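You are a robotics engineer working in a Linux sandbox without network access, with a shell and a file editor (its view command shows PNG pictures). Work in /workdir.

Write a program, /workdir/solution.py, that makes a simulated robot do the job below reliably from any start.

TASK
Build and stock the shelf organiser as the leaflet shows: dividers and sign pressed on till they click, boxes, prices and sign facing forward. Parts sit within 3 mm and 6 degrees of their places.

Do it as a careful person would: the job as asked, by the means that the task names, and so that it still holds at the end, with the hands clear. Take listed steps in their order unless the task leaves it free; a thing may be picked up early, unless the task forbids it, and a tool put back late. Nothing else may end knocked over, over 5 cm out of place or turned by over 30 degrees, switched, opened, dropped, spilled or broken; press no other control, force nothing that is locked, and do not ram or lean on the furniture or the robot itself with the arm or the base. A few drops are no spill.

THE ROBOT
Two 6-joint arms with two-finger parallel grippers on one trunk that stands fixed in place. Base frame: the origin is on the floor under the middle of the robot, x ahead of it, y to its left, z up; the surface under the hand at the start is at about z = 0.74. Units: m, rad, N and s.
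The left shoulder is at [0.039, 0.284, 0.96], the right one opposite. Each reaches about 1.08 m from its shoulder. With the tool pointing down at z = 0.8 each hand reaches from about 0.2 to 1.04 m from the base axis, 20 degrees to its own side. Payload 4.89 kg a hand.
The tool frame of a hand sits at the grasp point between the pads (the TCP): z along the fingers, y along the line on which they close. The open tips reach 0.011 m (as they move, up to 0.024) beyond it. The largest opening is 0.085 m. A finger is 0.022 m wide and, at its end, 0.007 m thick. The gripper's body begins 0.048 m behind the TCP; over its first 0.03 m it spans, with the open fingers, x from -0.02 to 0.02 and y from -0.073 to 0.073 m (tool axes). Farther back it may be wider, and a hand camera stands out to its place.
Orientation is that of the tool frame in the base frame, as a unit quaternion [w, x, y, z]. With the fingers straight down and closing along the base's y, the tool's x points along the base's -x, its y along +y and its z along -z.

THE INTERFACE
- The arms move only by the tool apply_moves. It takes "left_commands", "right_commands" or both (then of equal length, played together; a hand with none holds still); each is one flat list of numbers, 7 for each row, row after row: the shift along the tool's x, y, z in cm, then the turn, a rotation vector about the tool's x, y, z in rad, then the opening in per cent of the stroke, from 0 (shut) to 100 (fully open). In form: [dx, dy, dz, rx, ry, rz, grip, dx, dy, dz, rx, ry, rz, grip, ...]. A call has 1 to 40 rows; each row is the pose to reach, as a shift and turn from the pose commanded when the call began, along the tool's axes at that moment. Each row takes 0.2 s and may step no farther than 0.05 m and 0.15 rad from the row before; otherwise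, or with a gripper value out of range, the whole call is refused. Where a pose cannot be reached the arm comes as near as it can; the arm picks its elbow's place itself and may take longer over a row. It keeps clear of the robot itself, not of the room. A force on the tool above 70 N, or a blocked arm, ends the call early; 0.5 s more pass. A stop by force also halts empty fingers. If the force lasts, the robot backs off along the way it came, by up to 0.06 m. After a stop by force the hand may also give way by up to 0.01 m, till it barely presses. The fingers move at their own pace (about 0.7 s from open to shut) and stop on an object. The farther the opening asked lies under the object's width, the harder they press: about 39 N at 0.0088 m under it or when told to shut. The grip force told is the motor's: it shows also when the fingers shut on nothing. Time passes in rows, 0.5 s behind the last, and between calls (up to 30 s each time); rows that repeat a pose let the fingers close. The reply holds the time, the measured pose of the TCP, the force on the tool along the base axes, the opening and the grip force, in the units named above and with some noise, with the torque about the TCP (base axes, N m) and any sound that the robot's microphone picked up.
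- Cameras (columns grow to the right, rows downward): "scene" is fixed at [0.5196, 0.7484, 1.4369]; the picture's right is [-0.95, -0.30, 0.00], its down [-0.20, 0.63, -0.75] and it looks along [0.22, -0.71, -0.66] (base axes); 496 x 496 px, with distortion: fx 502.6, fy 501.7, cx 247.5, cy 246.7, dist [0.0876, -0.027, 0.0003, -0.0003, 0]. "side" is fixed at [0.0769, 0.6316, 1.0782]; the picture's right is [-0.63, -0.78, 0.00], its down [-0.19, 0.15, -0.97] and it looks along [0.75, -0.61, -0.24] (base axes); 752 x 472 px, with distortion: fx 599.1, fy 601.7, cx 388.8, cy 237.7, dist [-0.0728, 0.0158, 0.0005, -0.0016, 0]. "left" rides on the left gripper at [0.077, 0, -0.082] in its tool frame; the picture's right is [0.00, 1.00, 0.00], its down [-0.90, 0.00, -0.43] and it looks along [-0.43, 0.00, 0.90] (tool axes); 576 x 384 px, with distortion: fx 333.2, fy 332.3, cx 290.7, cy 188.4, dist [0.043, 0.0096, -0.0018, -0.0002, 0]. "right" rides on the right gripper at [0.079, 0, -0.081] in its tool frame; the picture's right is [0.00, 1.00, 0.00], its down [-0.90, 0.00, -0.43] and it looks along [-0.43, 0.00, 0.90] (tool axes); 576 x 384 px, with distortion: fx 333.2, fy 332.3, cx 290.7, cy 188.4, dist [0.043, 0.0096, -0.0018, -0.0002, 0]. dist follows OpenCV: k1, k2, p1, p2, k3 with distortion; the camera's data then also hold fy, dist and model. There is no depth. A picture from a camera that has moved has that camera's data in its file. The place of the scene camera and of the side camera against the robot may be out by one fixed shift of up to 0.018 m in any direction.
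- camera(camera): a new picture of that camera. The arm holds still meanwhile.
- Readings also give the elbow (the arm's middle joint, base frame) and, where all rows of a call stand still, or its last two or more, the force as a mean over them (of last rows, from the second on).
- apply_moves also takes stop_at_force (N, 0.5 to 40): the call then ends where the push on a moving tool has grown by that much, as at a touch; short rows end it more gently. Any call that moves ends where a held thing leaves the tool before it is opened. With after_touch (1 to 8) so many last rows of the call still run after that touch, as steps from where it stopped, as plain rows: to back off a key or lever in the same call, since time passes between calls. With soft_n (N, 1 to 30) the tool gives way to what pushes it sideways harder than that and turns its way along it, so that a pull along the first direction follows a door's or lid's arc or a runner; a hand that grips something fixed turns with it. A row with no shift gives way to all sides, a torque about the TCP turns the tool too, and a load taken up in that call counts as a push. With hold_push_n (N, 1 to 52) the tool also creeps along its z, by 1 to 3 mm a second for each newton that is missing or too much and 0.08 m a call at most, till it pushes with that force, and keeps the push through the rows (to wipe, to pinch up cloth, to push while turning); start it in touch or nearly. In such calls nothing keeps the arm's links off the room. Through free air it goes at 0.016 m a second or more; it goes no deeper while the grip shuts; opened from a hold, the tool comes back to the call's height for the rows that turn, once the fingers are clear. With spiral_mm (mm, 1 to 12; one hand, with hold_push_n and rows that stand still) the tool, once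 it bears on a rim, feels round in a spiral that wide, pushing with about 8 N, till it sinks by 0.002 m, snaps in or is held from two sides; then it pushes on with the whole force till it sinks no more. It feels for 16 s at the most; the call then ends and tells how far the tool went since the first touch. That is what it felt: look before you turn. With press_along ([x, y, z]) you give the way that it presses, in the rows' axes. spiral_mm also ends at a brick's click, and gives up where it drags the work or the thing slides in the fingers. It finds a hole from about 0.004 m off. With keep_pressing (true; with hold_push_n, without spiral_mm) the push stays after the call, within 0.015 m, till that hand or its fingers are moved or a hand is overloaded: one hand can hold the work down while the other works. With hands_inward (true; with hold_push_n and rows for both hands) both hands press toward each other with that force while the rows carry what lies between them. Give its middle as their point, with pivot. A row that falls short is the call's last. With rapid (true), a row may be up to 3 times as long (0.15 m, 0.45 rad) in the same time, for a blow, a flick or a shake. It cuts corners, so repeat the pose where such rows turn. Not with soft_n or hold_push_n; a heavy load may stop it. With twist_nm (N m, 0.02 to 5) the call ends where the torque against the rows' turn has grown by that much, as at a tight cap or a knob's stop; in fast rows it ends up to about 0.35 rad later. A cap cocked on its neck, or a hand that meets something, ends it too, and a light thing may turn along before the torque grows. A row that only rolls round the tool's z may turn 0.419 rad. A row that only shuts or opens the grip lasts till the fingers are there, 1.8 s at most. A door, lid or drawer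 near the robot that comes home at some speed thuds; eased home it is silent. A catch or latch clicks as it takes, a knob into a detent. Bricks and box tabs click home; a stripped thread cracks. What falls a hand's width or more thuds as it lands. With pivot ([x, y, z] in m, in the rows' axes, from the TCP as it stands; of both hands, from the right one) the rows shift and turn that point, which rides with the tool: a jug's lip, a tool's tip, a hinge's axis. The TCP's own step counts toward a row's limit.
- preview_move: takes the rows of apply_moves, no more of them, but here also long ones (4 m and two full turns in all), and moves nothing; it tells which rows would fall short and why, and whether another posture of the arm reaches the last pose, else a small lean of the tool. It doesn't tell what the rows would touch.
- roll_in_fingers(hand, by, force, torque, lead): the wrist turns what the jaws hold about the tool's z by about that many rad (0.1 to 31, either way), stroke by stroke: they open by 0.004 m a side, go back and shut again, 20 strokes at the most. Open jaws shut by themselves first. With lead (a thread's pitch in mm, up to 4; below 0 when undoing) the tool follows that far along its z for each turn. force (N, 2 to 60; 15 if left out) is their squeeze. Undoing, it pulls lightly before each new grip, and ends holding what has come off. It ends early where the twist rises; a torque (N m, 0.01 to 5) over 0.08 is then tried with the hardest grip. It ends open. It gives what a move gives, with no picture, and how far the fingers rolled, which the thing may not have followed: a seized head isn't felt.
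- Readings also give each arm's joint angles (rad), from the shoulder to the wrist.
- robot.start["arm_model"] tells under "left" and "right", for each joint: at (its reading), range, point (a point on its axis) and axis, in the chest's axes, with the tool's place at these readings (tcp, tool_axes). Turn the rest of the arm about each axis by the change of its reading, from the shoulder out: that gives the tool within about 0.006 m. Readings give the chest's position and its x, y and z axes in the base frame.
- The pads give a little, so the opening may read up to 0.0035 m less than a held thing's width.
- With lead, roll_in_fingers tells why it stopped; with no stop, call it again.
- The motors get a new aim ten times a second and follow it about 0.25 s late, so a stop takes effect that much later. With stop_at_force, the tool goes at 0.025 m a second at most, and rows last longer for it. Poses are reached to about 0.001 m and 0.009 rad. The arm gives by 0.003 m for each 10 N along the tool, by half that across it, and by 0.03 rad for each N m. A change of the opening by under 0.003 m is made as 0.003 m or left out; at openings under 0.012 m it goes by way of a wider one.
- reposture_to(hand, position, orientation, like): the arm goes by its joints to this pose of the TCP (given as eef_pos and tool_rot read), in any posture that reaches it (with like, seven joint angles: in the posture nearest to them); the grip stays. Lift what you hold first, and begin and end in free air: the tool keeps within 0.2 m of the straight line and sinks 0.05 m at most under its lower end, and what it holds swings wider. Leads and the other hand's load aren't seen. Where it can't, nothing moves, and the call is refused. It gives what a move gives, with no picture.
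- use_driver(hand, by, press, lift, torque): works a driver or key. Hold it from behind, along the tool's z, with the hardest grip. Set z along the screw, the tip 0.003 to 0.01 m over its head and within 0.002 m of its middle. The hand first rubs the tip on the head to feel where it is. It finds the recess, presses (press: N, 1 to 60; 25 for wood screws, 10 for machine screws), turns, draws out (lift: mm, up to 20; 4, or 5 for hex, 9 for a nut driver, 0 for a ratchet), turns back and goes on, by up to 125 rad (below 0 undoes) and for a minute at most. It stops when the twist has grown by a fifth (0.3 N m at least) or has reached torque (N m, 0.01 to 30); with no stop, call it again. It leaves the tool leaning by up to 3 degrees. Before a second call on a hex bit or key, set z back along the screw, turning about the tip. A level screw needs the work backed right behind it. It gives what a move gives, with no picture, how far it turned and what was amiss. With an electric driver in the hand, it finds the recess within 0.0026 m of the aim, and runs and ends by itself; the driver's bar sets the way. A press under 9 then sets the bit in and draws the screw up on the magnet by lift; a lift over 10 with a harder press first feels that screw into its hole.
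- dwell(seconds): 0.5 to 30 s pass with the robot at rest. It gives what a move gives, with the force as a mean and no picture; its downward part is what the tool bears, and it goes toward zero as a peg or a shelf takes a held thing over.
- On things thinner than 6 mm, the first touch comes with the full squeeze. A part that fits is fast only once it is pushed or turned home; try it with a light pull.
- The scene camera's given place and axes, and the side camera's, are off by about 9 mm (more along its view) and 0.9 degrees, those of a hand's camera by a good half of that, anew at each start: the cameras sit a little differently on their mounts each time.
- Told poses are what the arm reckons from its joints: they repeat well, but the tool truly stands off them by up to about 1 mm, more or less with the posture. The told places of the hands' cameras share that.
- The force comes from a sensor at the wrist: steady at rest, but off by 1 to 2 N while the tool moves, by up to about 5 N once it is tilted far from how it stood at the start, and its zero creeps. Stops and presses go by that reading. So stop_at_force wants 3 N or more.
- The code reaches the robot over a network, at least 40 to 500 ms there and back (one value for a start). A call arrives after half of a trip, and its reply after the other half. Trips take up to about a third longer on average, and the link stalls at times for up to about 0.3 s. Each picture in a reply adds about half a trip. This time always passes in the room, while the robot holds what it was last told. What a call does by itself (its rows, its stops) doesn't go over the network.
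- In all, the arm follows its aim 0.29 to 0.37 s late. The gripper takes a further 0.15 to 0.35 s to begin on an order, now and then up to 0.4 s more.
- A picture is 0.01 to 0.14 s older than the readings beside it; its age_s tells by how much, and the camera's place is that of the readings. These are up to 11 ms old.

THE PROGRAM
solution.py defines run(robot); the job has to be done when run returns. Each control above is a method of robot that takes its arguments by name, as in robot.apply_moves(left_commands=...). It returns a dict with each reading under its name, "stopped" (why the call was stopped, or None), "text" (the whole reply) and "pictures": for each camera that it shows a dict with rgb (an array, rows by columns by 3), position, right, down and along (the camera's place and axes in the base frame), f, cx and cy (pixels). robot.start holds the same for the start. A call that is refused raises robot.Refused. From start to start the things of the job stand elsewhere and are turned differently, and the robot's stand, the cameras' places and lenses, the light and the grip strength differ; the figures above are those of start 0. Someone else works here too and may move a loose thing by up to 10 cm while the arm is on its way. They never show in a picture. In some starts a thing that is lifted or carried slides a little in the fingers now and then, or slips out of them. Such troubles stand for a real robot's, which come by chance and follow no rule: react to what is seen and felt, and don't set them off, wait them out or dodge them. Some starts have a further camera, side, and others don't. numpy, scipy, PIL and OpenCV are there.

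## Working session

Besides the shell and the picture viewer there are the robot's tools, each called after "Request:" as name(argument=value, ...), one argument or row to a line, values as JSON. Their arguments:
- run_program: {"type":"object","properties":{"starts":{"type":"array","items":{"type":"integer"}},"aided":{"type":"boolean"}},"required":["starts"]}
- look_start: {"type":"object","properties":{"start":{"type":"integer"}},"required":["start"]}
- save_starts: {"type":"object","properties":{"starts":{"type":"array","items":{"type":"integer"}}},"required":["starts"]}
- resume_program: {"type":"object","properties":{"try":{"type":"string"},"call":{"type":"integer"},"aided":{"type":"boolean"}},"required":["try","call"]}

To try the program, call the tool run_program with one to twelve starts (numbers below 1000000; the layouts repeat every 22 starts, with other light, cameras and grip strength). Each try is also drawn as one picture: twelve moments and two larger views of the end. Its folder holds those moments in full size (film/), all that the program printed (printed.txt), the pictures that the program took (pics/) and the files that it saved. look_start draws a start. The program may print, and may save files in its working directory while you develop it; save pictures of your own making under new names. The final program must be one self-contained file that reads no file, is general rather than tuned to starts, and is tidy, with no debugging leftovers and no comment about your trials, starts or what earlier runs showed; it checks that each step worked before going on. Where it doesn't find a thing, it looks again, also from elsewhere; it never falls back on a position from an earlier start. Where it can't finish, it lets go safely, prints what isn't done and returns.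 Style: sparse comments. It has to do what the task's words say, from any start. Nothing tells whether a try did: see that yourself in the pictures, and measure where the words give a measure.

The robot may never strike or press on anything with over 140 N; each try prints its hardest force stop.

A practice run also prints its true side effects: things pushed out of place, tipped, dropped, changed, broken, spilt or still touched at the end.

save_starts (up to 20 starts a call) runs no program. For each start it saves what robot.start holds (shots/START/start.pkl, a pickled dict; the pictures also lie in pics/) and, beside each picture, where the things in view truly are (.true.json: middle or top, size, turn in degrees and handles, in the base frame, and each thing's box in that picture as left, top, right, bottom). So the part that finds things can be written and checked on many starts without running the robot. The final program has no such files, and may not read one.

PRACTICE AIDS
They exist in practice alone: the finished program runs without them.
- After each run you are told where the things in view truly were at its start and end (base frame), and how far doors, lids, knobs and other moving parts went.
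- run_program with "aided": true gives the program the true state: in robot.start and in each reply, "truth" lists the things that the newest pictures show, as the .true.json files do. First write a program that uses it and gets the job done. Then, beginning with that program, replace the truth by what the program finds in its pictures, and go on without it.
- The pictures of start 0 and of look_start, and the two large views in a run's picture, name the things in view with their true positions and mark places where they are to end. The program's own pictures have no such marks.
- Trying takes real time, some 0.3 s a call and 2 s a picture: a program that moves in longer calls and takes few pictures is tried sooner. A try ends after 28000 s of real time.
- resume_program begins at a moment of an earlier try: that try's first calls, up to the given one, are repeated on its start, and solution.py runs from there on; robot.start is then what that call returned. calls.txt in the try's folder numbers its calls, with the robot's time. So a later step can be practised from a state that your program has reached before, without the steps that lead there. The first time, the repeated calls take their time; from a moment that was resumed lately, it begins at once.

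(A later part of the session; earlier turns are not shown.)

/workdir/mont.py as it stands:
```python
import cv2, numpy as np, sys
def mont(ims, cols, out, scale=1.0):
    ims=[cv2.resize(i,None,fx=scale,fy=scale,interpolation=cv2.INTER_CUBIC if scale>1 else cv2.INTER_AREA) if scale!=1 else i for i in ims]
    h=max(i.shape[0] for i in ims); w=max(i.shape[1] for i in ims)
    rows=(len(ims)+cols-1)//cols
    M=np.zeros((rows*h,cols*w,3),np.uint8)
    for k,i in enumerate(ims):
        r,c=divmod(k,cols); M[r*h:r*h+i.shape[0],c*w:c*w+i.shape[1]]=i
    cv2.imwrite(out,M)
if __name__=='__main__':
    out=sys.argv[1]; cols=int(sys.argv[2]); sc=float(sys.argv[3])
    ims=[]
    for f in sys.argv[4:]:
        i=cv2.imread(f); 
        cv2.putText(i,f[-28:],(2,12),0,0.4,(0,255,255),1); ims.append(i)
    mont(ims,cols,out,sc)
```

Request:
run_program(
  starts=[66,71,72,73,74,75,76,77,78,79,81,88],
)

```text
start 66: the program ran to its end; ended at 1979 s after 899 calls; force stops 0; side effects: none; picture: runs/031_start66/film.png
truly, at the start (base frame, m): shelf organiser base middle [0.876, -0.032, 0.75], turned 95.0 degrees; clear front stop middle [0.656, 0.287, 0.776], turned -78.0 degrees; clear front stop middle [0.7, 0.296, 0.776], turned -78.0 degrees; clear front stop middle [0.744, 0.306, 0.776], turned -78.0 degrees; grey back stop middle [0.679, 0.186, 0.786], turned -78.0 degrees; grey back stop middle [0.723, 0.195, 0.786], turned -78.0 degrees; grey back stop middle [0.767, 0.204, 0.786], turned -78.0 degrees; pink rose mask box middle [1.038, -0.03, 0.8], turned 73.0 degrees; pink rose mask box middle [0.89, -0.409, 0.8], turned -115.0 degrees; pink price clip middle [0.805, -0.485, 0.758], turned -157.0 degrees; teal sea spray box middle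 [0.814, -0.555, 0.8], turned -115.0 degrees; teal sea spray box middle [0.716, -0.449, 0.8], turned -38.0 degrees; teal price clip middle [0.942, -0.23, 0.758], turned 91.0 degrees; orange ginger tonic box middle [0.681, -0.544, 0.8], turned 153.0 degrees; orange ginger tonic box middle [0.776, -0.277, 0.8], turned 161.0 degrees; orange price clip middle [0.681, -0.105, 0.758], turned 64.0 degrees
truly, at the end (base frame, m): shelf organiser base middle [0.766, -0.041, 0.75], turned 84.0 degrees; clear front stop middle [0.849, 0.035, 0.784], turned 84.0 degrees; clear front stop middle [0.839, -0.049, 0.784], turned -97.0 degrees; clear front stop middle [0.83, -0.133, 0.784], turned -96.0 degrees; grey back stop middle [0.719, -0.121, 0.794], turned -96.0 degrees; grey back stop middle [0.728, -0.037, 0.794], turned -97.0 degrees; grey back stop middle [0.738, 0.047, 0.794], turned -97.0 degrees; pink rose mask box middle [0.747, -0.124, 0.812], turned 83.0 degrees; pink rose mask box middle [0.796, -0.129, 0.812], turned 84.0 degrees; pink price clip middle [0.83, -0.135, 0.808], turned 83.0 degrees; teal sea spray box middle [0.757, -0.039, 0.812], turned 84.0 degrees; teal sea spray box middle [0.806, -0.045, 0.812], turned 84.0 degrees; teal price clip middle [0.84, -0.05, 0.808], turned 83.0 degrees; orange ginger tonic box middle [0.815, 0.039, 0.812], turned 84.0 degrees; orange ginger tonic box middle [0.766, 0.045, 0.812], turned 83.0 degrees; orange price clip middle [0.85, 0.035, 0.808], turned 84.0 degrees
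The organiser is built and stocked.

start 71: the program ran to its end; ended at 1751 s after 830 calls; force stops 0; side effects: none; picture: runs/031_start71/film.png
truly, at the start (base frame, m): shelf organiser base middle [0.821, 0.114, 0.75], turned 179.0 degrees; clear front stop middle [0.679, 0.463, 0.776], turned -100.0 degrees; clear front stop middle [0.724, 0.455, 0.776], turned -100.0 degrees; clear front stop middle [0.768, 0.447, 0.776], turned -100.0 degrees; grey back stop middle [0.663, 0.36, 0.786], turned -100.0 degrees; grey back stop middle [0.708, 0.352, 0.786], turned -100.0 degrees; grey back stop middle [0.752, 0.344, 0.786], turned -100.0 degrees; pink rose mask box middle [0.882, -0.086, 0.8], turned -30.0 degrees; pink rose mask box middle [0.663, -0.333, 0.8], turned -64.0 degrees; pink price clip middle [0.703, -0.078, 0.758], turned -40.0 degrees; teal sea spray box middle [1.016, -0.285, 0.8], turned -4.0 degrees; teal sea spray box middle [0.999, -0.047, 0.8], turned -113.0 degrees; teal price clip middle [0.766, -0.113, 0.758], turned -74.0 degrees; orange ginger tonic box middle [0.836, -0.192, 0.8], turned -122.0 degrees; orange ginger tonic box middle [0.748, -0.241, 0.8], turned 129.0 degrees; orange price clip middle [0.772, -0.472, 0.758], turned 46.0 degrees
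truly, at the end (base frame, m): shelf organiser base middle [0.796, 0.112, 0.75], turned 178.0 degrees; clear front stop middle [0.713, 0.189, 0.784], turned 178.0 degrees; clear front stop middle [0.798, 0.187, 0.784], turned 178.0 degrees; clear front stop middle [0.883, 0.184, 0.784], turned 178.0 degrees; grey back stop middle [0.71, 0.077, 0.794], turned 179.0 degrees; grey back stop middle [0.795, 0.075, 0.794], turned 179.0 degrees; grey back stop middle [0.88, 0.072, 0.794], turned 179.0 degrees; pink rose mask box middle [0.879, 0.101, 0.812], turned 178.0 degrees; pink rose mask box middle [0.882, 0.151, 0.812], turned 178.0 degrees; pink price clip middle [0.883, 0.184, 0.808], turned 179.0 degrees; teal sea spray box middle [0.796, 0.153, 0.812], turned 179.0 degrees; teal sea spray box middle [0.796, 0.104, 0.812], turned 179.0 degrees; teal price clip middle [0.798, 0.187, 0.808], turned 178.0 degrees; orange ginger tonic box middle [0.709, 0.106, 0.812], turned 178.0 degrees; orange ginger tonic box middle [0.711, 0.156, 0.812], turned 178.0 degrees; orange price clip middle [0.712, 0.188, 0.808], turned 178.0 degrees
The organiser is built and stocked.

start 72: the program ran to its end; ended at 1632 s after 845 calls; force stops 0; side effects: none; picture: runs/031_start72/film.png
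truly, at the start (base frame, m): shelf organiser base middle [0.878, 0.047, 0.75], turned 21.0 degrees; clear front stop middle [0.706, 0.355, 0.776], turned -90.0 degrees; clear front stop middle [0.751, 0.355, 0.776], turned -90.0 degrees; clear front stop middle [0.796, 0.355, 0.776], turned -90.0 degrees; grey back stop middle [0.707, 0.251, 0.786], turned -90.0 degrees; grey back stop middle [0.752, 0.251, 0.786], turned -90.0 degrees; grey back stop middle [0.797, 0.251, 0.786], turned -90.0 degrees; pink rose mask box middle [0.788, -0.176, 0.8], turned -127.0 degrees; pink rose mask box middle [0.886, -0.462, 0.8], turned 104.0 degrees; pink price clip middle [0.779, -0.278, 0.758], turned -144.0 degrees; teal sea spray box middle [1.028, -0.146, 0.8], turned -90.0 degrees; teal sea spray box middle [0.889, -0.271, 0.8], turned 67.0 degrees; teal price clip middle [0.86, -0.135, 0.758], turned -128.0 degrees; orange ginger tonic box middle [0.684, -0.357, 0.8], turned -141.0 degrees; orange ginger tonic box middle [0.806, -0.458, 0.8], turned -116.0 degrees; orange price clip middle [0.689, -0.14, 0.758], turned 61.0 degrees
truly, at the end (base frame, m): shelf organiser base middle [0.82, 0.082, 0.75], turned 21.0 degrees; clear front stop middle [0.926, 0.042, 0.784], turned -159.0 degrees; clear front stop middle [0.766, -0.017, 0.784], turned -159.0 degrees; clear front stop middle [0.846, 0.013, 0.784], turned -159.0 degrees; grey back stop middle [0.727, 0.088, 0.794], turned 20.0 degrees; grey back stop middle [0.886, 0.147, 0.794], turned 20.0 degrees; grey back stop middle [0.806, 0.118, 0.794], turned 21.0 degrees; pink rose mask box middle [0.737, 0.06, 0.812], turned 21.0 degrees; pink rose mask box middle [0.753, 0.013, 0.812], turned 21.0 degrees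; pink price clip middle [0.767, -0.017, 0.808], turned 21.0 degrees; teal sea spray box middle [0.834, 0.044, 0.812], turned 21.0 degrees; teal sea spray box middle [0.817, 0.089, 0.812], turned 21.0 degrees; teal price clip middle [0.846, 0.012, 0.808], turned 20.0 degrees; orange ginger tonic box middle [0.896, 0.121, 0.812], turned 20.0 degrees; orange ginger tonic box middle [0.913, 0.074, 0.812], turned 21.0 degrees; orange price clip middle [0.925, 0.042, 0.808], turned 21.0 degrees
the fingers missed the base; trying again
the pink box slipped out of the fingers; trying again
The organiser is built and stocked.

start 73: the program ran to its end; ended at 1885 s after 901 calls; force stops 0; side effects: none; picture: runs/031_start73/film.png
truly, at the start (base frame, m): shelf organiser base middle [0.809, 0.084, 0.75], turned -94.0 degrees; clear front stop middle [0.716, 0.42, 0.776], turned -96.0 degrees; clear front stop middle [0.761, 0.415, 0.776], turned -96.0 degrees; clear front stop middle [0.805, 0.41, 0.776], turned -96.0 degrees; grey back stop middle [0.706, 0.316, 0.786], turned -96.0 degrees; grey back stop middle [0.751, 0.311, 0.786], turned -96.0 degrees; grey back stop middle [0.796, 0.306, 0.786], turned -96.0 degrees; pink rose mask box middle [1.001, 0.062, 0.8], turned -10.0 degrees; pink rose mask box middle [0.83, -0.505, 0.8], turned 120.0 degrees; pink price clip middle [0.645, -0.037, 0.758], turned 72.0 degrees; teal sea spray box middle [0.817, -0.34, 0.8], turned -123.0 degrees; teal sea spray box middle [0.755, -0.157, 0.8], turned -171.0 degrees; teal price clip middle [0.678, -0.426, 0.758], turned -7.0 degrees; orange ginger tonic box middle [0.727, -0.239, 0.8], turned 80.0 degrees; orange ginger tonic box middle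 [0.969, -0.041, 0.8], turned -39.0 degrees; orange price clip middle [0.661, -0.177, 0.758], turned -98.0 degrees
truly, at the end (base frame, m): shelf organiser base middle [0.81, 0.084, 0.75], turned -94.0 degrees; clear front stop middle [0.73, 0.005, 0.784], turned 86.0 degrees; clear front stop middle [0.742, 0.174, 0.784], turned 86.0 degrees; clear front stop middle [0.736, 0.09, 0.784], turned 86.0 degrees; grey back stop middle [0.841, -0.004, 0.794], turned 86.0 degrees; grey back stop middle [0.848, 0.081, 0.794], turned 86.0 degrees; grey back stop middle [0.854, 0.166, 0.794], turned 85.0 degrees; pink rose mask box middle [0.824, 0.168, 0.812], turned -95.0 degrees; pink rose mask box middle [0.775, 0.172, 0.812], turned -94.0 degrees; pink price clip middle [0.742, 0.174, 0.808], turned -94.0 degrees; teal sea spray box middle [0.769, 0.088, 0.812], turned -94.0 degrees; teal sea spray box middle [0.819, 0.083, 0.812], turned -95.0 degrees; teal price clip middle [0.737, 0.09, 0.808], turned -94.0 degrees; orange ginger tonic box middle [0.764, 0.002, 0.812], turned -94.0 degrees; orange ginger tonic box middle [0.812, -0.001, 0.812], turned -94.0 degrees; orange price clip middle [0.73, 0.005, 0.808], turned -94.0 degrees
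the divider slipped out of the fingers; trying again
the front stop is not in its place; trying again
the pink box slipped out of the fingers; trying again
The organiser is built and stocked.

start 74: the program ran to its end; ended at 1760 s after 847 calls; force stops 0; side effects: none; picture: runs/031_start74/film.png
truly, at the start (base frame, m): shelf organiser base middle [0.88, 0.01, 0.75], turned 174.0 degrees; clear front stop middle [0.735, 0.294, 0.776], turned -85.0 degrees; clear front stop middle [0.78, 0.298, 0.776], turned -85.0 degrees; clear front stop middle [0.825, 0.302, 0.776], turned -85.0 degrees; grey back stop middle [0.747, 0.19, 0.786], turned -85.0 degrees; grey back stop middle [0.792, 0.194, 0.786], turned -85.0 degrees; grey back stop middle [0.836, 0.199, 0.786], turned -85.0 degrees; pink rose mask box middle [0.851, -0.246, 0.8], turned 22.0 degrees; pink rose mask box middle [0.873, -0.37, 0.8], turned -42.0 degrees; pink price clip middle [0.789, -0.513, 0.758], turned -158.0 degrees; teal sea spray box middle [0.675, -0.39, 0.8], turned -55.0 degrees; teal sea spray box middle [0.707, -0.252, 0.8], turned -9.0 degrees; teal price clip middle [0.68, -0.089, 0.758], turned 16.0 degrees; orange ginger tonic box middle [1.083, -0.421, 0.8], turned -120.0 degrees; orange ginger tonic box middle [0.693, -0.535, 0.8], turned -69.0 degrees; orange price clip middle [0.742, -0.329, 0.758], turned -75.0 degrees
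truly, at the end (base frame, m): shelf organiser base middle [0.762, 0.026, 0.75], turned 174.0 degrees; clear front stop middle [0.77, 0.1, 0.784], turned -6.0 degrees; clear front stop middle [0.686, 0.108, 0.784], turned -6.0 degrees; clear front stop middle [0.855, 0.09, 0.784], turned -6.0 degrees; grey back stop middle [0.757, -0.012, 0.794], turned -6.0 degrees; grey back stop middle [0.674, -0.002, 0.794], turned -6.0 degrees; grey back stop middle [0.842, -0.021, 0.794], turned -6.0 degrees; pink rose mask box middle [0.845, 0.007, 0.812], turned 173.0 degrees; pink rose mask box middle [0.851, 0.057, 0.812], turned 174.0 degrees; pink price clip middle [0.854, 0.09, 0.808], turned 174.0 degrees; teal sea spray box middle [0.766, 0.067, 0.812], turned 174.0 degrees; teal sea spray box middle [0.761, 0.017, 0.812], turned 174.0 degrees; teal price clip middle [0.77, 0.1, 0.808], turned 173.0 degrees; orange ginger tonic box middle [0.681, 0.076, 0.812], turned 174.0 degrees; orange ginger tonic box middle [0.677, 0.026, 0.812], turned 174.0 degrees; orange price clip middle [0.685, 0.109, 0.808], turned 174.0 degrees
the teal box is not in its place; trying again
The organiser is built and stocked.

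start 75: the program ran to its end; ended at 1776 s after 866 calls; force stops 0; side effects: none; picture: runs/031_start75/film.png
truly, at the start (base frame, m): shelf organiser base middle [0.878, -0.111, 0.75], turned -9.0 degrees; clear front stop middle [0.662, 0.335, 0.776], turned -94.0 degrees; clear front stop middle [0.707, 0.332, 0.776], turned -94.0 degrees; clear front stop middle [0.752, 0.329, 0.776], turned -94.0 degrees; grey back stop middle [0.657, 0.231, 0.786], turned -94.0 degrees; grey back stop middle [0.702, 0.228, 0.786], turned -94.0 degrees; grey back stop middle [0.747, 0.225, 0.786], turned -94.0 degrees; pink rose mask box middle [0.87, -0.28, 0.8], turned -78.0 degrees; pink rose mask box middle [0.758, -0.304, 0.8], turned -12.0 degrees; pink price clip middle [0.685, -0.437, 0.758], turned 141.0 degrees; teal sea spray box middle [0.865, -0.559, 0.8], turned -117.0 degrees; teal sea spray box middle [0.672, -0.269, 0.8], turned -16.0 degrees; teal price clip middle [0.883, -0.348, 0.758], turned -2.0 degrees; orange ginger tonic box middle [0.763, -0.427, 0.8], turned 174.0 degrees; orange ginger tonic box middle [0.654, -0.104, 0.8], turned 109.0 degrees; orange price clip middle [0.892, -0.445, 0.758], turned 121.0 degrees
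truly, at the end (base frame, m): shelf organiser base middle [0.766, -0.071, 0.75], turned -9.0 degrees; clear front stop middle [0.839, -0.156, 0.784], turned 171.0 degrees; clear front stop middle [0.67, -0.131, 0.784], turned 171.0 degrees; clear front stop middle [0.755, -0.143, 0.784], turned 171.0 degrees; grey back stop middle [0.855, -0.046, 0.794], turned 172.0 degrees; grey back stop middle [0.688, -0.021, 0.794], turned -9.0 degrees; grey back stop middle [0.772, -0.033, 0.794], turned -9.0 degrees; pink rose mask box middle [0.676, -0.098, 0.812], turned -8.0 degrees; pink rose mask box middle [0.683, -0.049, 0.812], turned -8.0 degrees; pink price clip middle [0.671, -0.131, 0.808], turned -9.0 degrees; teal sea spray box middle [0.76, -0.111, 0.812], turned -9.0 degrees; teal sea spray box middle [0.766, -0.061, 0.812], turned -9.0 degrees; teal price clip middle [0.756, -0.143, 0.808], turned -8.0 degrees; orange ginger tonic box middle [0.844, -0.124, 0.812], turned -8.0 degrees; orange ginger tonic box middle [0.851, -0.075, 0.812], turned -8.0 degrees; orange price clip middle [0.839, -0.156, 0.808], turned -9.0 degrees
the divider slipped out of the fingers; trying again
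the left hand was stopped on its way; trying again
The organiser is built and stocked.

start 76: the program ran to its end; ended at 1786 s after 860 calls; force stops 0; side effects: none; picture: runs/031_start76/film.png
truly, at the start (base frame, m): shelf organiser base middle [0.826, 0.091, 0.75], turned -89.0 degrees; clear front stop middle [0.671, 0.459, 0.776], turned -92.0 degrees; clear front stop middle [0.716, 0.457, 0.776], turned -92.0 degrees; clear front stop middle [0.761, 0.455, 0.776], turned -92.0 degrees; grey back stop middle [0.669, 0.355, 0.786], turned -92.0 degrees; grey back stop middle [0.714, 0.353, 0.786], turned -92.0 degrees; grey back stop middle [0.759, 0.351, 0.786], turned -92.0 degrees; pink rose mask box middle [1.02, -0.273, 0.8], turned 156.0 degrees; pink rose mask box middle [0.777, -0.297, 0.8], turned 52.0 degrees; pink price clip middle [0.836, -0.498, 0.758], turned 115.0 degrees; teal sea spray box middle [0.807, -0.413, 0.8], turned -130.0 degrees; teal sea spray box middle [1.032, 0.029, 0.8], turned -123.0 degrees; teal price clip middle [0.791, -0.103, 0.758], turned 4.0 degrees; orange ginger tonic box middle [0.67, -0.329, 0.8], turned 167.0 degrees; orange ginger tonic box middle [0.687, -0.116, 0.8], turned -73.0 degrees; orange price clip middle [0.968, -0.472, 0.758], turned 86.0 degrees
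truly, at the end (base frame, m): shelf organiser base middle [0.826, 0.091, 0.75], turned -89.0 degrees; clear front stop middle [0.754, 0.005, 0.784], turned 92.0 degrees; clear front stop middle [0.753, 0.09, 0.784], turned 91.0 degrees; clear front stop middle [0.75, 0.175, 0.784], turned 91.0 degrees; grey back stop middle [0.866, 0.006, 0.794], turned 92.0 degrees; grey back stop middle [0.864, 0.092, 0.794], turned 91.0 degrees; grey back stop middle [0.862, 0.177, 0.794], turned 91.0 degrees; pink rose mask box middle [0.784, 0.176, 0.812], turned -89.0 degrees; pink rose mask box middle [0.835, 0.176, 0.812], turned -89.0 degrees; pink price clip middle [0.75, 0.174, 0.808], turned -89.0 degrees; teal sea spray box middle [0.785, 0.091, 0.812], turned -89.0 degrees; teal sea spray box middle [0.835, 0.091, 0.812], turned -88.0 degrees; teal price clip middle [0.753, 0.089, 0.808], turned -89.0 degrees; orange ginger tonic box middle [0.787, 0.005, 0.812], turned -89.0 degrees; orange ginger tonic box middle [0.836, 0.007, 0.812], turned -89.0 degrees; orange price clip middle [0.754, 0.005, 0.808], turned -89.0 degrees
the fingers missed the divider; trying again
The organiser is built and stocked.

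start 77: the program ran to its end; ended at 1747 s after 795 calls; force stops 0; side effects: none; picture: runs/031_start77/film.png
truly, at the start (base frame, m): shelf organiser base middle [0.862, 0.117, 0.75], turned -91.0 degrees; clear front stop middle [0.694, 0.443, 0.776], turned -95.0 degrees; clear front stop middle [0.739, 0.439, 0.776], turned -95.0 degrees; clear front stop middle [0.784, 0.435, 0.776], turned -95.0 degrees; grey back stop middle [0.687, 0.339, 0.786], turned -95.0 degrees; grey back stop middle [0.732, 0.336, 0.786], turned -95.0 degrees; grey back stop middle [0.777, 0.332, 0.786], turned -95.0 degrees; pink rose mask box middle [0.714, -0.399, 0.8], turned -61.0 degrees; pink rose mask box middle [0.815, -0.319, 0.8], turned 9.0 degrees; pink price clip middle [0.66, -0.078, 0.758], turned -132.0 degrees; teal sea spray box middle [1.084, -0.19, 0.8], turned 22.0 degrees; teal sea spray box middle [0.676, 0.016, 0.8], turned 79.0 degrees; teal price clip middle [0.844, -0.158, 0.758], turned 18.0 degrees; orange ginger tonic box middle [0.713, -0.228, 0.8], turned -149.0 degrees; orange ginger tonic box middle [0.72, -0.318, 0.8], turned 24.0 degrees; orange price clip middle [0.86, -0.435, 0.758], turned -66.0 degrees
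truly, at the end (base frame, m): shelf organiser base middle [0.817, 0.098, 0.75], turned -92.0 degrees; clear front stop middle [0.74, 0.016, 0.784], turned 88.0 degrees; clear front stop middle [0.743, 0.1, 0.784], turned 88.0 degrees; clear front stop middle [0.746, 0.185, 0.784], turned 88.0 degrees; grey back stop middle [0.852, 0.012, 0.794], turned 88.0 degrees; grey back stop middle [0.855, 0.097, 0.794], turned 88.0 degrees; grey back stop middle [0.858, 0.181, 0.794], turned 88.0 degrees; pink rose mask box middle [0.78, 0.185, 0.812], turned -92.0 degrees; pink rose mask box middle [0.828, 0.182, 0.812], turned -92.0 degrees; pink price clip middle [0.746, 0.185, 0.808], turned -92.0 degrees; teal sea spray box middle [0.776, 0.099, 0.812], turned -92.0 degrees; teal sea spray box middle [0.827, 0.098, 0.812], turned -92.0 degrees; teal price clip middle [0.743, 0.1, 0.808], turned -92.0 degrees; orange ginger tonic box middle [0.823, 0.012, 0.812], turned -92.0 degrees; orange ginger tonic box middle [0.773, 0.015, 0.812], turned -92.0 degrees; orange price clip middle [0.74, 0.016, 0.808], turned -92.0 degrees
The organiser is built and stocked.

start 78: the program ran to its end; ended at 2030 s after 947 calls; force stops 0; side effects: none; picture: runs/031_start78/film.png
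truly, at the start (base frame, m): shelf organiser base middle [0.827, -0.02, 0.75], turned -101.0 degrees; clear front stop middle [0.671, 0.342, 0.776], turned -84.0 degrees; clear front stop middle [0.716, 0.346, 0.776], turned -84.0 degrees; clear front stop middle [0.761, 0.35, 0.776], turned -84.0 degrees; grey back stop middle [0.683, 0.238, 0.786], turned -84.0 degrees; grey back stop middle [0.728, 0.243, 0.786], turned -84.0 degrees; grey back stop middle [0.773, 0.247, 0.786], turned -84.0 degrees; pink rose mask box middle [1.003, -0.058, 0.8], turned -90.0 degrees; pink rose mask box middle [0.687, -0.355, 0.8], turned -99.0 degrees; pink price clip middle [0.713, -0.548, 0.758], turned -160.0 degrees; teal sea spray box middle [0.95, -0.492, 0.8], turned 9.0 degrees; teal sea spray box middle [0.857, -0.231, 0.8], turned 85.0 degrees; teal price clip middle [0.659, -0.155, 0.758], turned -146.0 degrees; orange ginger tonic box middle [0.793, -0.377, 0.8], turned 3.0 degrees; orange ginger tonic box middle [0.854, -0.508, 0.8], turned -119.0 degrees; orange price clip middle [0.777, -0.275, 0.758], turned -15.0 degrees
truly, at the end (base frame, m): shelf organiser base middle [0.827, -0.02, 0.75], turned -101.0 degrees; clear front stop middle [0.738, -0.089, 0.784], turned -101.0 degrees; clear front stop middle [0.754, -0.005, 0.784], turned -101.0 degrees; clear front stop middle [0.771, 0.078, 0.784], turned -101.0 degrees; grey back stop middle [0.847, -0.111, 0.794], turned -101.0 degrees; grey back stop middle [0.864, -0.027, 0.794], turned -102.0 degrees; grey back stop middle [0.881, 0.056, 0.794], turned 78.0 degrees; pink rose mask box middle [0.852, 0.061, 0.812], turned -101.0 degrees; pink rose mask box middle [0.804, 0.072, 0.812], turned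 -102.0 degrees; pink price clip middle [0.771, 0.078, 0.808], turned -102.0 degrees; teal sea spray box middle [0.787, -0.012, 0.812], turned -102.0 degrees; teal sea spray box middle [0.836, -0.023, 0.812], turned -101.0 degrees; teal price clip middle [0.754, -0.005, 0.808], turned -101.0 degrees; orange ginger tonic box middle [0.819, -0.106, 0.812], turned -102.0 degrees; orange ginger tonic box middle [0.769, -0.095, 0.812], turned -101.0 degrees; orange price clip middle [0.738, -0.089, 0.808], turned -101.0 degrees
the divider slipped out of the fingers; trying again
the divider slipped out of the fingers; trying again
the orange price clip slipped out of the fingers; trying again
the teal box slipped out of the fingers; trying again
the orange box is not in its place; trying again
the orange box is not in its place; trying again
The organiser is built and stocked.

start 79: the program ran to its end; ended at 2267 s after 1018 calls; force stops 0; side effects: none; picture: runs/031_start79/film.png
truly, at the start (base frame, m): shelf organiser base middle [0.888, -0.047, 0.75], turned 97.0 degrees; clear front stop middle [0.675, 0.318, 0.776], turned -91.0 degrees; clear front stop middle [0.72, 0.317, 0.776], turned -91.0 degrees; clear front stop middle [0.765, 0.316, 0.776], turned -91.0 degrees; grey back stop middle [0.674, 0.214, 0.786], turned -91.0 degrees; grey back stop middle [0.719, 0.213, 0.786], turned -91.0 degrees; grey back stop middle [0.764, 0.212, 0.786], turned -91.0 degrees; pink rose mask box middle [0.814, -0.396, 0.8], turned -120.0 degrees; pink rose mask box middle [0.683, -0.415, 0.8], turned -63.0 degrees; pink price clip middle [0.661, -0.267, 0.758], turned 108.0 degrees; teal sea spray box middle [0.91, -0.256, 0.8],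 turned -81.0 degrees; teal sea spray box middle [0.729, -0.167, 0.8], turned 112.0 degrees; teal price clip middle [0.645, -0.11, 0.758], turned 168.0 degrees; orange ginger tonic box middle [0.708, -0.035, 0.8], turned 80.0 degrees; orange ginger tonic box middle [0.954, -0.446, 0.8], turned 66.0 degrees; orange price clip middle [0.711, -0.516, 0.758], turned 178.0 degrees
truly, at the end (base frame, m): shelf organiser base middle [0.798, -0.004, 0.75], turned 96.0 degrees; clear front stop middle [0.863, 0.087, 0.784], turned 96.0 degrees; clear front stop middle [0.872, 0.003, 0.784], turned 96.0 degrees; clear front stop middle [0.881, -0.081, 0.784], turned 96.0 degrees; grey back stop middle [0.753, 0.076, 0.794], turned -84.0 degrees; grey back stop middle [0.761, -0.008, 0.794], turned -84.0 degrees; grey back stop middle [0.769, -0.093, 0.794], turned -84.0 degrees; pink rose mask box middle [0.797, -0.089, 0.812], turned 96.0 degrees; pink rose mask box middle [0.847, -0.085, 0.812], turned 96.0 degrees; pink price clip middle [0.881, -0.082, 0.808], turned 96.0 degrees; teal sea spray box middle [0.84, 0.0, 0.812], turned 96.0 degrees; teal sea spray box middle [0.789, -0.004, 0.812], turned 96.0 degrees; teal price clip middle [0.873, 0.003, 0.808], turned 96.0 degrees; orange ginger tonic box middle [0.781, 0.079, 0.812], turned 96.0 degrees; orange ginger tonic box middle [0.831, 0.084, 0.812], turned 96.0 degrees; orange price clip middle [0.863, 0.088, 0.808], turned 95.0 degrees
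the divider slipped out of the fingers; trying again
the pink box slipped out of the fingers; trying again
the teal box slipped out of the fingers; trying again
The organiser is built and stocked.

start 81: the program ran to its end; ended at 1676 s after 832 calls; force stops 0; side effects: none; picture: runs/031_start81/film.png
truly, at the start (base frame, m): shelf organiser base middle [0.859, 0.094, 0.75], turned -98.0 degrees; clear front stop middle [0.665, 0.446, 0.776], turned -96.0 degrees; clear front stop middle [0.709, 0.441, 0.776], turned -96.0 degrees; clear front stop middle [0.754, 0.436, 0.776], turned -96.0 degrees; grey back stop middle [0.655, 0.342, 0.786], turned -96.0 degrees; grey back stop middle [0.7, 0.337, 0.786], turned -96.0 degrees; grey back stop middle [0.745, 0.333, 0.786], turned -96.0 degrees; pink rose mask box middle [0.695, 0.21, 0.8], turned 149.0 degrees; pink rose mask box middle [0.655, -0.01, 0.8], turned 65.0 degrees; pink price clip middle [0.668, -0.391, 0.758], turned 9.0 degrees; teal sea spray box middle [0.771, -0.216, 0.8], turned -128.0 degrees; teal sea spray box middle [1.013, 0.046, 0.8], turned -8.0 degrees; teal price clip middle [0.66, -0.129, 0.758], turned 51.0 degrees; orange ginger tonic box middle [0.827, -0.317, 0.8], turned -179.0 degrees; orange ginger tonic box middle [0.699, -0.325, 0.8], turned 177.0 degrees; orange price clip middle [0.659, 0.074, 0.758], turned 7.0 degrees
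truly, at the end (base frame, m): shelf organiser base middle [0.818, 0.027, 0.75], turned -102.0 degrees; clear front stop middle [0.728, -0.041, 0.784], turned 78.0 degrees; clear front stop middle [0.745, 0.042, 0.784], turned 78.0 degrees; clear front stop middle [0.763, 0.125, 0.784], turned 78.0 degrees; grey back stop middle [0.837, -0.064, 0.794], turned -102.0 degrees; grey back stop middle [0.855, 0.019, 0.794], turned -102.0 degrees; grey back stop middle [0.872, 0.102, 0.794], turned -102.0 degrees; pink rose mask box middle [0.844, 0.108, 0.812], turned -102.0 degrees; pink rose mask box middle [0.796, 0.119, 0.812], turned -102.0 degrees; pink price clip middle [0.763, 0.125, 0.808], turned -102.0 degrees; teal sea spray box middle [0.778, 0.035, 0.812], turned -102.0 degrees; teal sea spray box middle [0.826, 0.025, 0.812], turned -102.0 degrees; teal price clip middle [0.745, 0.042, 0.808], turned -102.0 degrees; orange ginger tonic box middle [0.81, -0.058, 0.812], turned -102.0 degrees; orange ginger tonic box middle [0.761, -0.048, 0.812], turned -102.0 degrees; orange price clip middle [0.727, -0.041, 0.808], turned -102.0 degrees
the base is not where it was; trying again
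The organiser is built and stocked.

start 88: the program ran to its end; ended at 1883 s after 918 calls; force stops 0; side effects: none; picture: runs/031_start88/film.png
truly, at the start (base frame, m): shelf organiser base middle [0.876, -0.032, 0.75], turned 95.0 degrees; clear front stop middle [0.656, 0.288, 0.776], turned -78.0 degrees; clear front stop middle [0.7, 0.297, 0.776], turned -78.0 degrees; clear front stop middle [0.744, 0.306, 0.776], turned -78.0 degrees; grey back stop middle [0.679, 0.186, 0.786], turned -78.0 degrees; grey back stop middle [0.723, 0.195, 0.786], turned -78.0 degrees; grey back stop middle [0.767, 0.204, 0.786], turned -78.0 degrees; pink rose mask box middle [1.038, -0.03, 0.8], turned 73.0 degrees; pink rose mask box middle [0.89, -0.409, 0.8], turned -115.0 degrees; pink price clip middle [0.805, -0.485, 0.758], turned -157.0 degrees; teal sea spray box middle [0.814, -0.555, 0.8], turned -114.0 degrees; teal sea spray box middle [0.717, -0.449, 0.8], turned -38.0 degrees; teal price clip middle [0.942, -0.23, 0.758], turned 91.0 degrees; orange ginger tonic box middle [0.681, -0.544, 0.8], turned 153.0 degrees; orange ginger tonic box middle [0.777, -0.277, 0.8], turned 161.0 degrees; orange price clip middle [0.681, -0.104, 0.758], turned 64.0 degrees
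truly, at the end (base frame, m): shelf organiser base middle [0.768, -0.041, 0.75], turned 84.0 degrees; clear front stop middle [0.851, 0.036, 0.784], turned 84.0 degrees; clear front stop middle [0.842, -0.048, 0.784], turned -96.0 degrees; clear front stop middle [0.833, -0.133, 0.784], turned -96.0 degrees; grey back stop middle [0.722, -0.122, 0.794], turned -96.0 degrees; grey back stop middle [0.73, -0.037, 0.794], turned -96.0 degrees; grey back stop middle [0.74, 0.047, 0.794], turned -96.0 degrees; pink rose mask box middle [0.75, -0.124, 0.812], turned 84.0 degrees; pink rose mask box middle [0.799, -0.131, 0.812], turned 84.0 degrees; pink price clip middle [0.833, -0.134, 0.808], turned 84.0 degrees; teal sea spray box middle [0.809, -0.045, 0.812], turned 84.0 degrees; teal sea spray box middle [0.76, -0.039, 0.812], turned 84.0 degrees; teal price clip middle [0.842, -0.049, 0.808], turned 84.0 degrees; orange ginger tonic box middle [0.818, 0.039, 0.812], turned 84.0 degrees; orange ginger tonic box middle [0.768, 0.044, 0.812], turned 84.0 degrees; orange price clip middle [0.851, 0.036, 0.808], turned 84.0 degrees
the divider slipped out of the fingers; trying again
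The organiser is built and stocked.
```

```bash
cd /workdir; export OMP_NUM_THREADS=1; cmp solution.py runs/031_start88/solution.py && echo same; ls runs/031_start71 runs/031_start71/film; cat > meas.py <<'E'
import numpy as np
# base; then pink box x2, pink clip, teal box x2, teal clip, orange box x2, orange clip; front stops; back stops  (mm, deg)
D={
66:"766 -41 84|747 -124 83,796 -129 84,757 -39 84,806 -45 84,815 39 84,766 45 83|830 -135 83,840 -50 83,850 35 84|849 35 84,839 -49 -97,830 -133 -96|719 -121 -96,728 -37 -97,738 47 -97",
71:"796 112 178|879 101 178,882 151 178,796 153 179,796 104 179,709 106 178,711 156 178|883 184 179,798 187 178,712 188 178|713 189 178,798 187 178,883 184 178|710 77 179,795 75 179,880 72 179",
72:"820 82 21|737 60 21,753 13 21,834 44 21,817 89 21,896 121 20,913 74 21|767 -17 21,846 12 20,925 42 21|926 42 -159,766 -17 -159,846 13 -159|727 88 20,886 147 20,806 118 21",
73:"810 84 -94|824 168 -95,775 172 -94,769 88 -94,819 83 -95,764 2 -94,812 -1 -94|742 174 -94,737 90 -94,730 5 -94|730 5 86,742 174 86,736 90 86|841 -4 86,848 81 86,854 166 85",
74:"762 26 174|845 7 173,851 57 174,766 67 174,761 17 174,681 76 174,677 26 174|854 90 174,770 100 173,685 109 174|770 100 -6,686 108 -6,855 90 -6|757 -12 -6,674 -2 -6,842 -21 -6",
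75:"766 -71 -9|676 -98 -8,683 -49 -8,760 -111 -9,766 -61 -9,844 -124 -8,851 -75 -8|671 -131 -9,756 -143 -8,839 -156 -9|839 -156 171,670 -131 171,755 -143 171|855 -46 172,688 -21 -9,772 -33 -9",
76:"826 91 -89|784 176 -89,835 176 -89,785 91 -89,835 91 -88,787 5 -89,836 7 -89|750 174 -89,753 89 -89,754 5 -89|754 5 92,753 90 91,750 175 91|866 6 92,864 92 91,862 177 91",
77:"817 98 -92|780 185 -92,828 182 -92,776 99 -92,827 98 -92,823 12 -92,773 15 -92|746 185 -92,743 100 -92,740 16 -92|740 16 88,743 100 88,746 185 88|852 12 88,855 97 88,858 181 88",
78:"827 -20 -101|852 61 -101,804 72 -102,787 -12 -102,836 -23 -101,819 -106 -102,769 -95 -101|771 78 -102,754 -5 -101,738 -89 -101|738 -89 -101,754 -5 -101,771 78 -101|847 -111 -101,864 -27 -102,881 56 78",
79:"798 -4 96|797 -89 96,847 -85 96,840 0 96,789 -4 96,781 79 96,831 84 96|881 -82 96,873 3 96,863 88 95|863 87 96,872 3 96,881 -81 96|753 76 -84,761 -8 -84,769 -93 -84",
81:"818 27 -102|844 108 -102,796 119 -102,778 35 -102,826 25 -102,810 -58 -102,761 -48 -102|763 125 -102,745 42 -102,727 -41 -102|728 -41 78,745 42 78,763 125 78|837 -64 -102,855 19 -102,872 102 -102",
88:"768 -41 84|750 -124 84,799 -131 84,809 -45 84,760 -39 84,818 39 84,768 44 84|833 -134 84,842 -49 84,851 36 84|851 36 84,842 -48 -96,833 -133 -96|722 -122 -96,730 -37 -96,740 47 -96"}
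L=(-85,0,85)
for s,t in D.items():
    g=[np.array([[float(v) for v in p.split()] for p in q.split(',')]) for q in t.split('|')]
    b=g[0][0]; a=np.radians(b[2]); R=np.array([[np.cos(a),-np.sin(a)],[np.sin(a),np.cos(a)]]); out=[]
    for k,(name,ys,per) in enumerate((('box',(9.0,-40.5),360),('clip',(-74,),360),('front',(-74,),180),('back',(38,),180))):
        P=(g[k+1][:,:2]-b[:2])@R; e=[]; used=set()
        for i,p in enumerate(P):
            xs=[L[i//2]] if k==0 else [L[i]] if k==1 else L
            d,q=min((np.hypot(p[0]-x,p[1]-y),(x,y)) for x in xs for y in ys); e.append(d); used.add(q)
        assert len(used)==len(P)
        out.append(f"{name} {max(e):.1f}mm {abs((g[k+1][:,2]-b[2]+per/2)%per-per/2).max():.0f}deg")
    print(s,*out,sep='  ')
E
python3 meas.py; python3 - <<'E'
import cv2,glob
im=cv2.imread('runs/031_start71/film.png'); print(im.shape); print(cv2.imread(sorted(glob.glob('runs/031_start71/film/*'))[-1]).shape)
E
```

```text
same
runs/031_start71:
calls.txt
film
film.png
pics
printed.txt
solution.py

runs/031_start71/film:
00_0s.png
01_40s.png
02_131s.png
03_195s.png
04_282s.png
05_408s.png
06_630s.png
07_866s.png
08_1066s.png
09_1251s.png
10_1541s.png
11_1751s.png
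66  box 1.6mm 1deg  clip 1.9mm 1deg  front 1.0mm 1deg  back 1.0mm 1deg
71  box 1.9mm 1deg  clip 1.9mm 1deg  front 1.2mm 0deg  back 1.0mm 1deg
72  box 2.3mm 1deg  clip 1.6mm 1deg  front 1.4mm 0deg  back 1.0mm 1deg
73  box 1.3mm 1deg  clip 1.2mm 0deg  front 0.9mm 0deg  back 1.1mm 1deg
74  box 1.3mm 1deg  clip 0.8mm 1deg  front 1.0mm 0deg  back 1.0mm 0deg
75  box 1.8mm 1deg  clip 1.9mm 1deg  front 1.5mm 0deg  back 1.2mm 1deg
76  box 1.5mm 1deg  clip 1.2mm 0deg  front 1.0mm 1deg  back 0.9mm 1deg
77  box 1.2mm 0deg  clip 0.6mm 0deg  front 0.6mm 0deg  back 0.6mm 0deg
78  box 2.1mm 1deg  clip 1.0mm 1deg  front 1.0mm 0deg  back 1.1mm 1deg
79  box 1.8mm 0deg  clip 1.6mm 1deg  front 1.3mm 0deg  back 1.8mm 0deg
81  box 0.9mm 0deg  clip 1.0mm 0deg  front 0.7mm 0deg  back 0.9mm 0deg
88  box 1.4mm 0deg  clip 0.8mm 0deg  front 0.8mm 0deg  back 1.0mm 0deg
(1000, 1280, 3)
(400, 640, 3)
```

View /workdir/runs/031_start75/film.png

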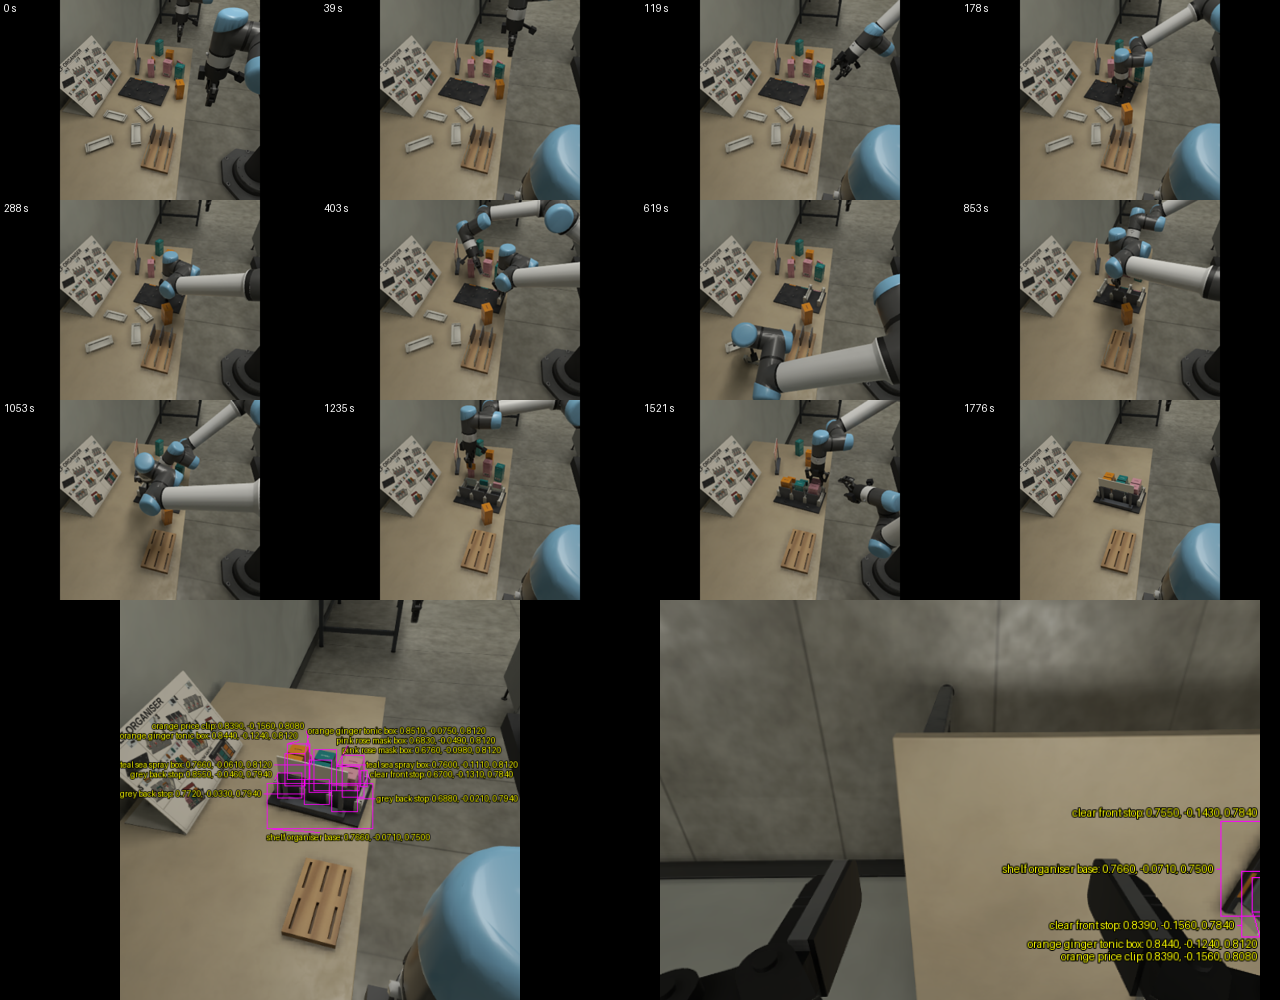

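```bash
cd /workdir; cat > endv.py <<'E'
import cv2,glob,sys,os,json,numpy as np
from mont import mont
run=sys.argv[1]; ims=[]
for s in sys.argv[2:]:
    fs=sorted((f for f in glob.glob(f'runs/{run}_start{s}/pics/*.png')),key=lambda f:int(os.path.basename(f).split('_')[0]))[-4:]
    for f in fs:
        im=cv2.imread(f); cv2.putText(im,s,(5,40),0,1.4,(0,0,255),3); ims.append(im)
mont(ims,4,'tmp/a.png',0.72)
E
python3 endv.py 031 66 71 72 73 74 75; cp tmp/a.png tmp/b.png; python3 endv.py 031 76 77 78 79 81 88
```

```text
(no output)
```

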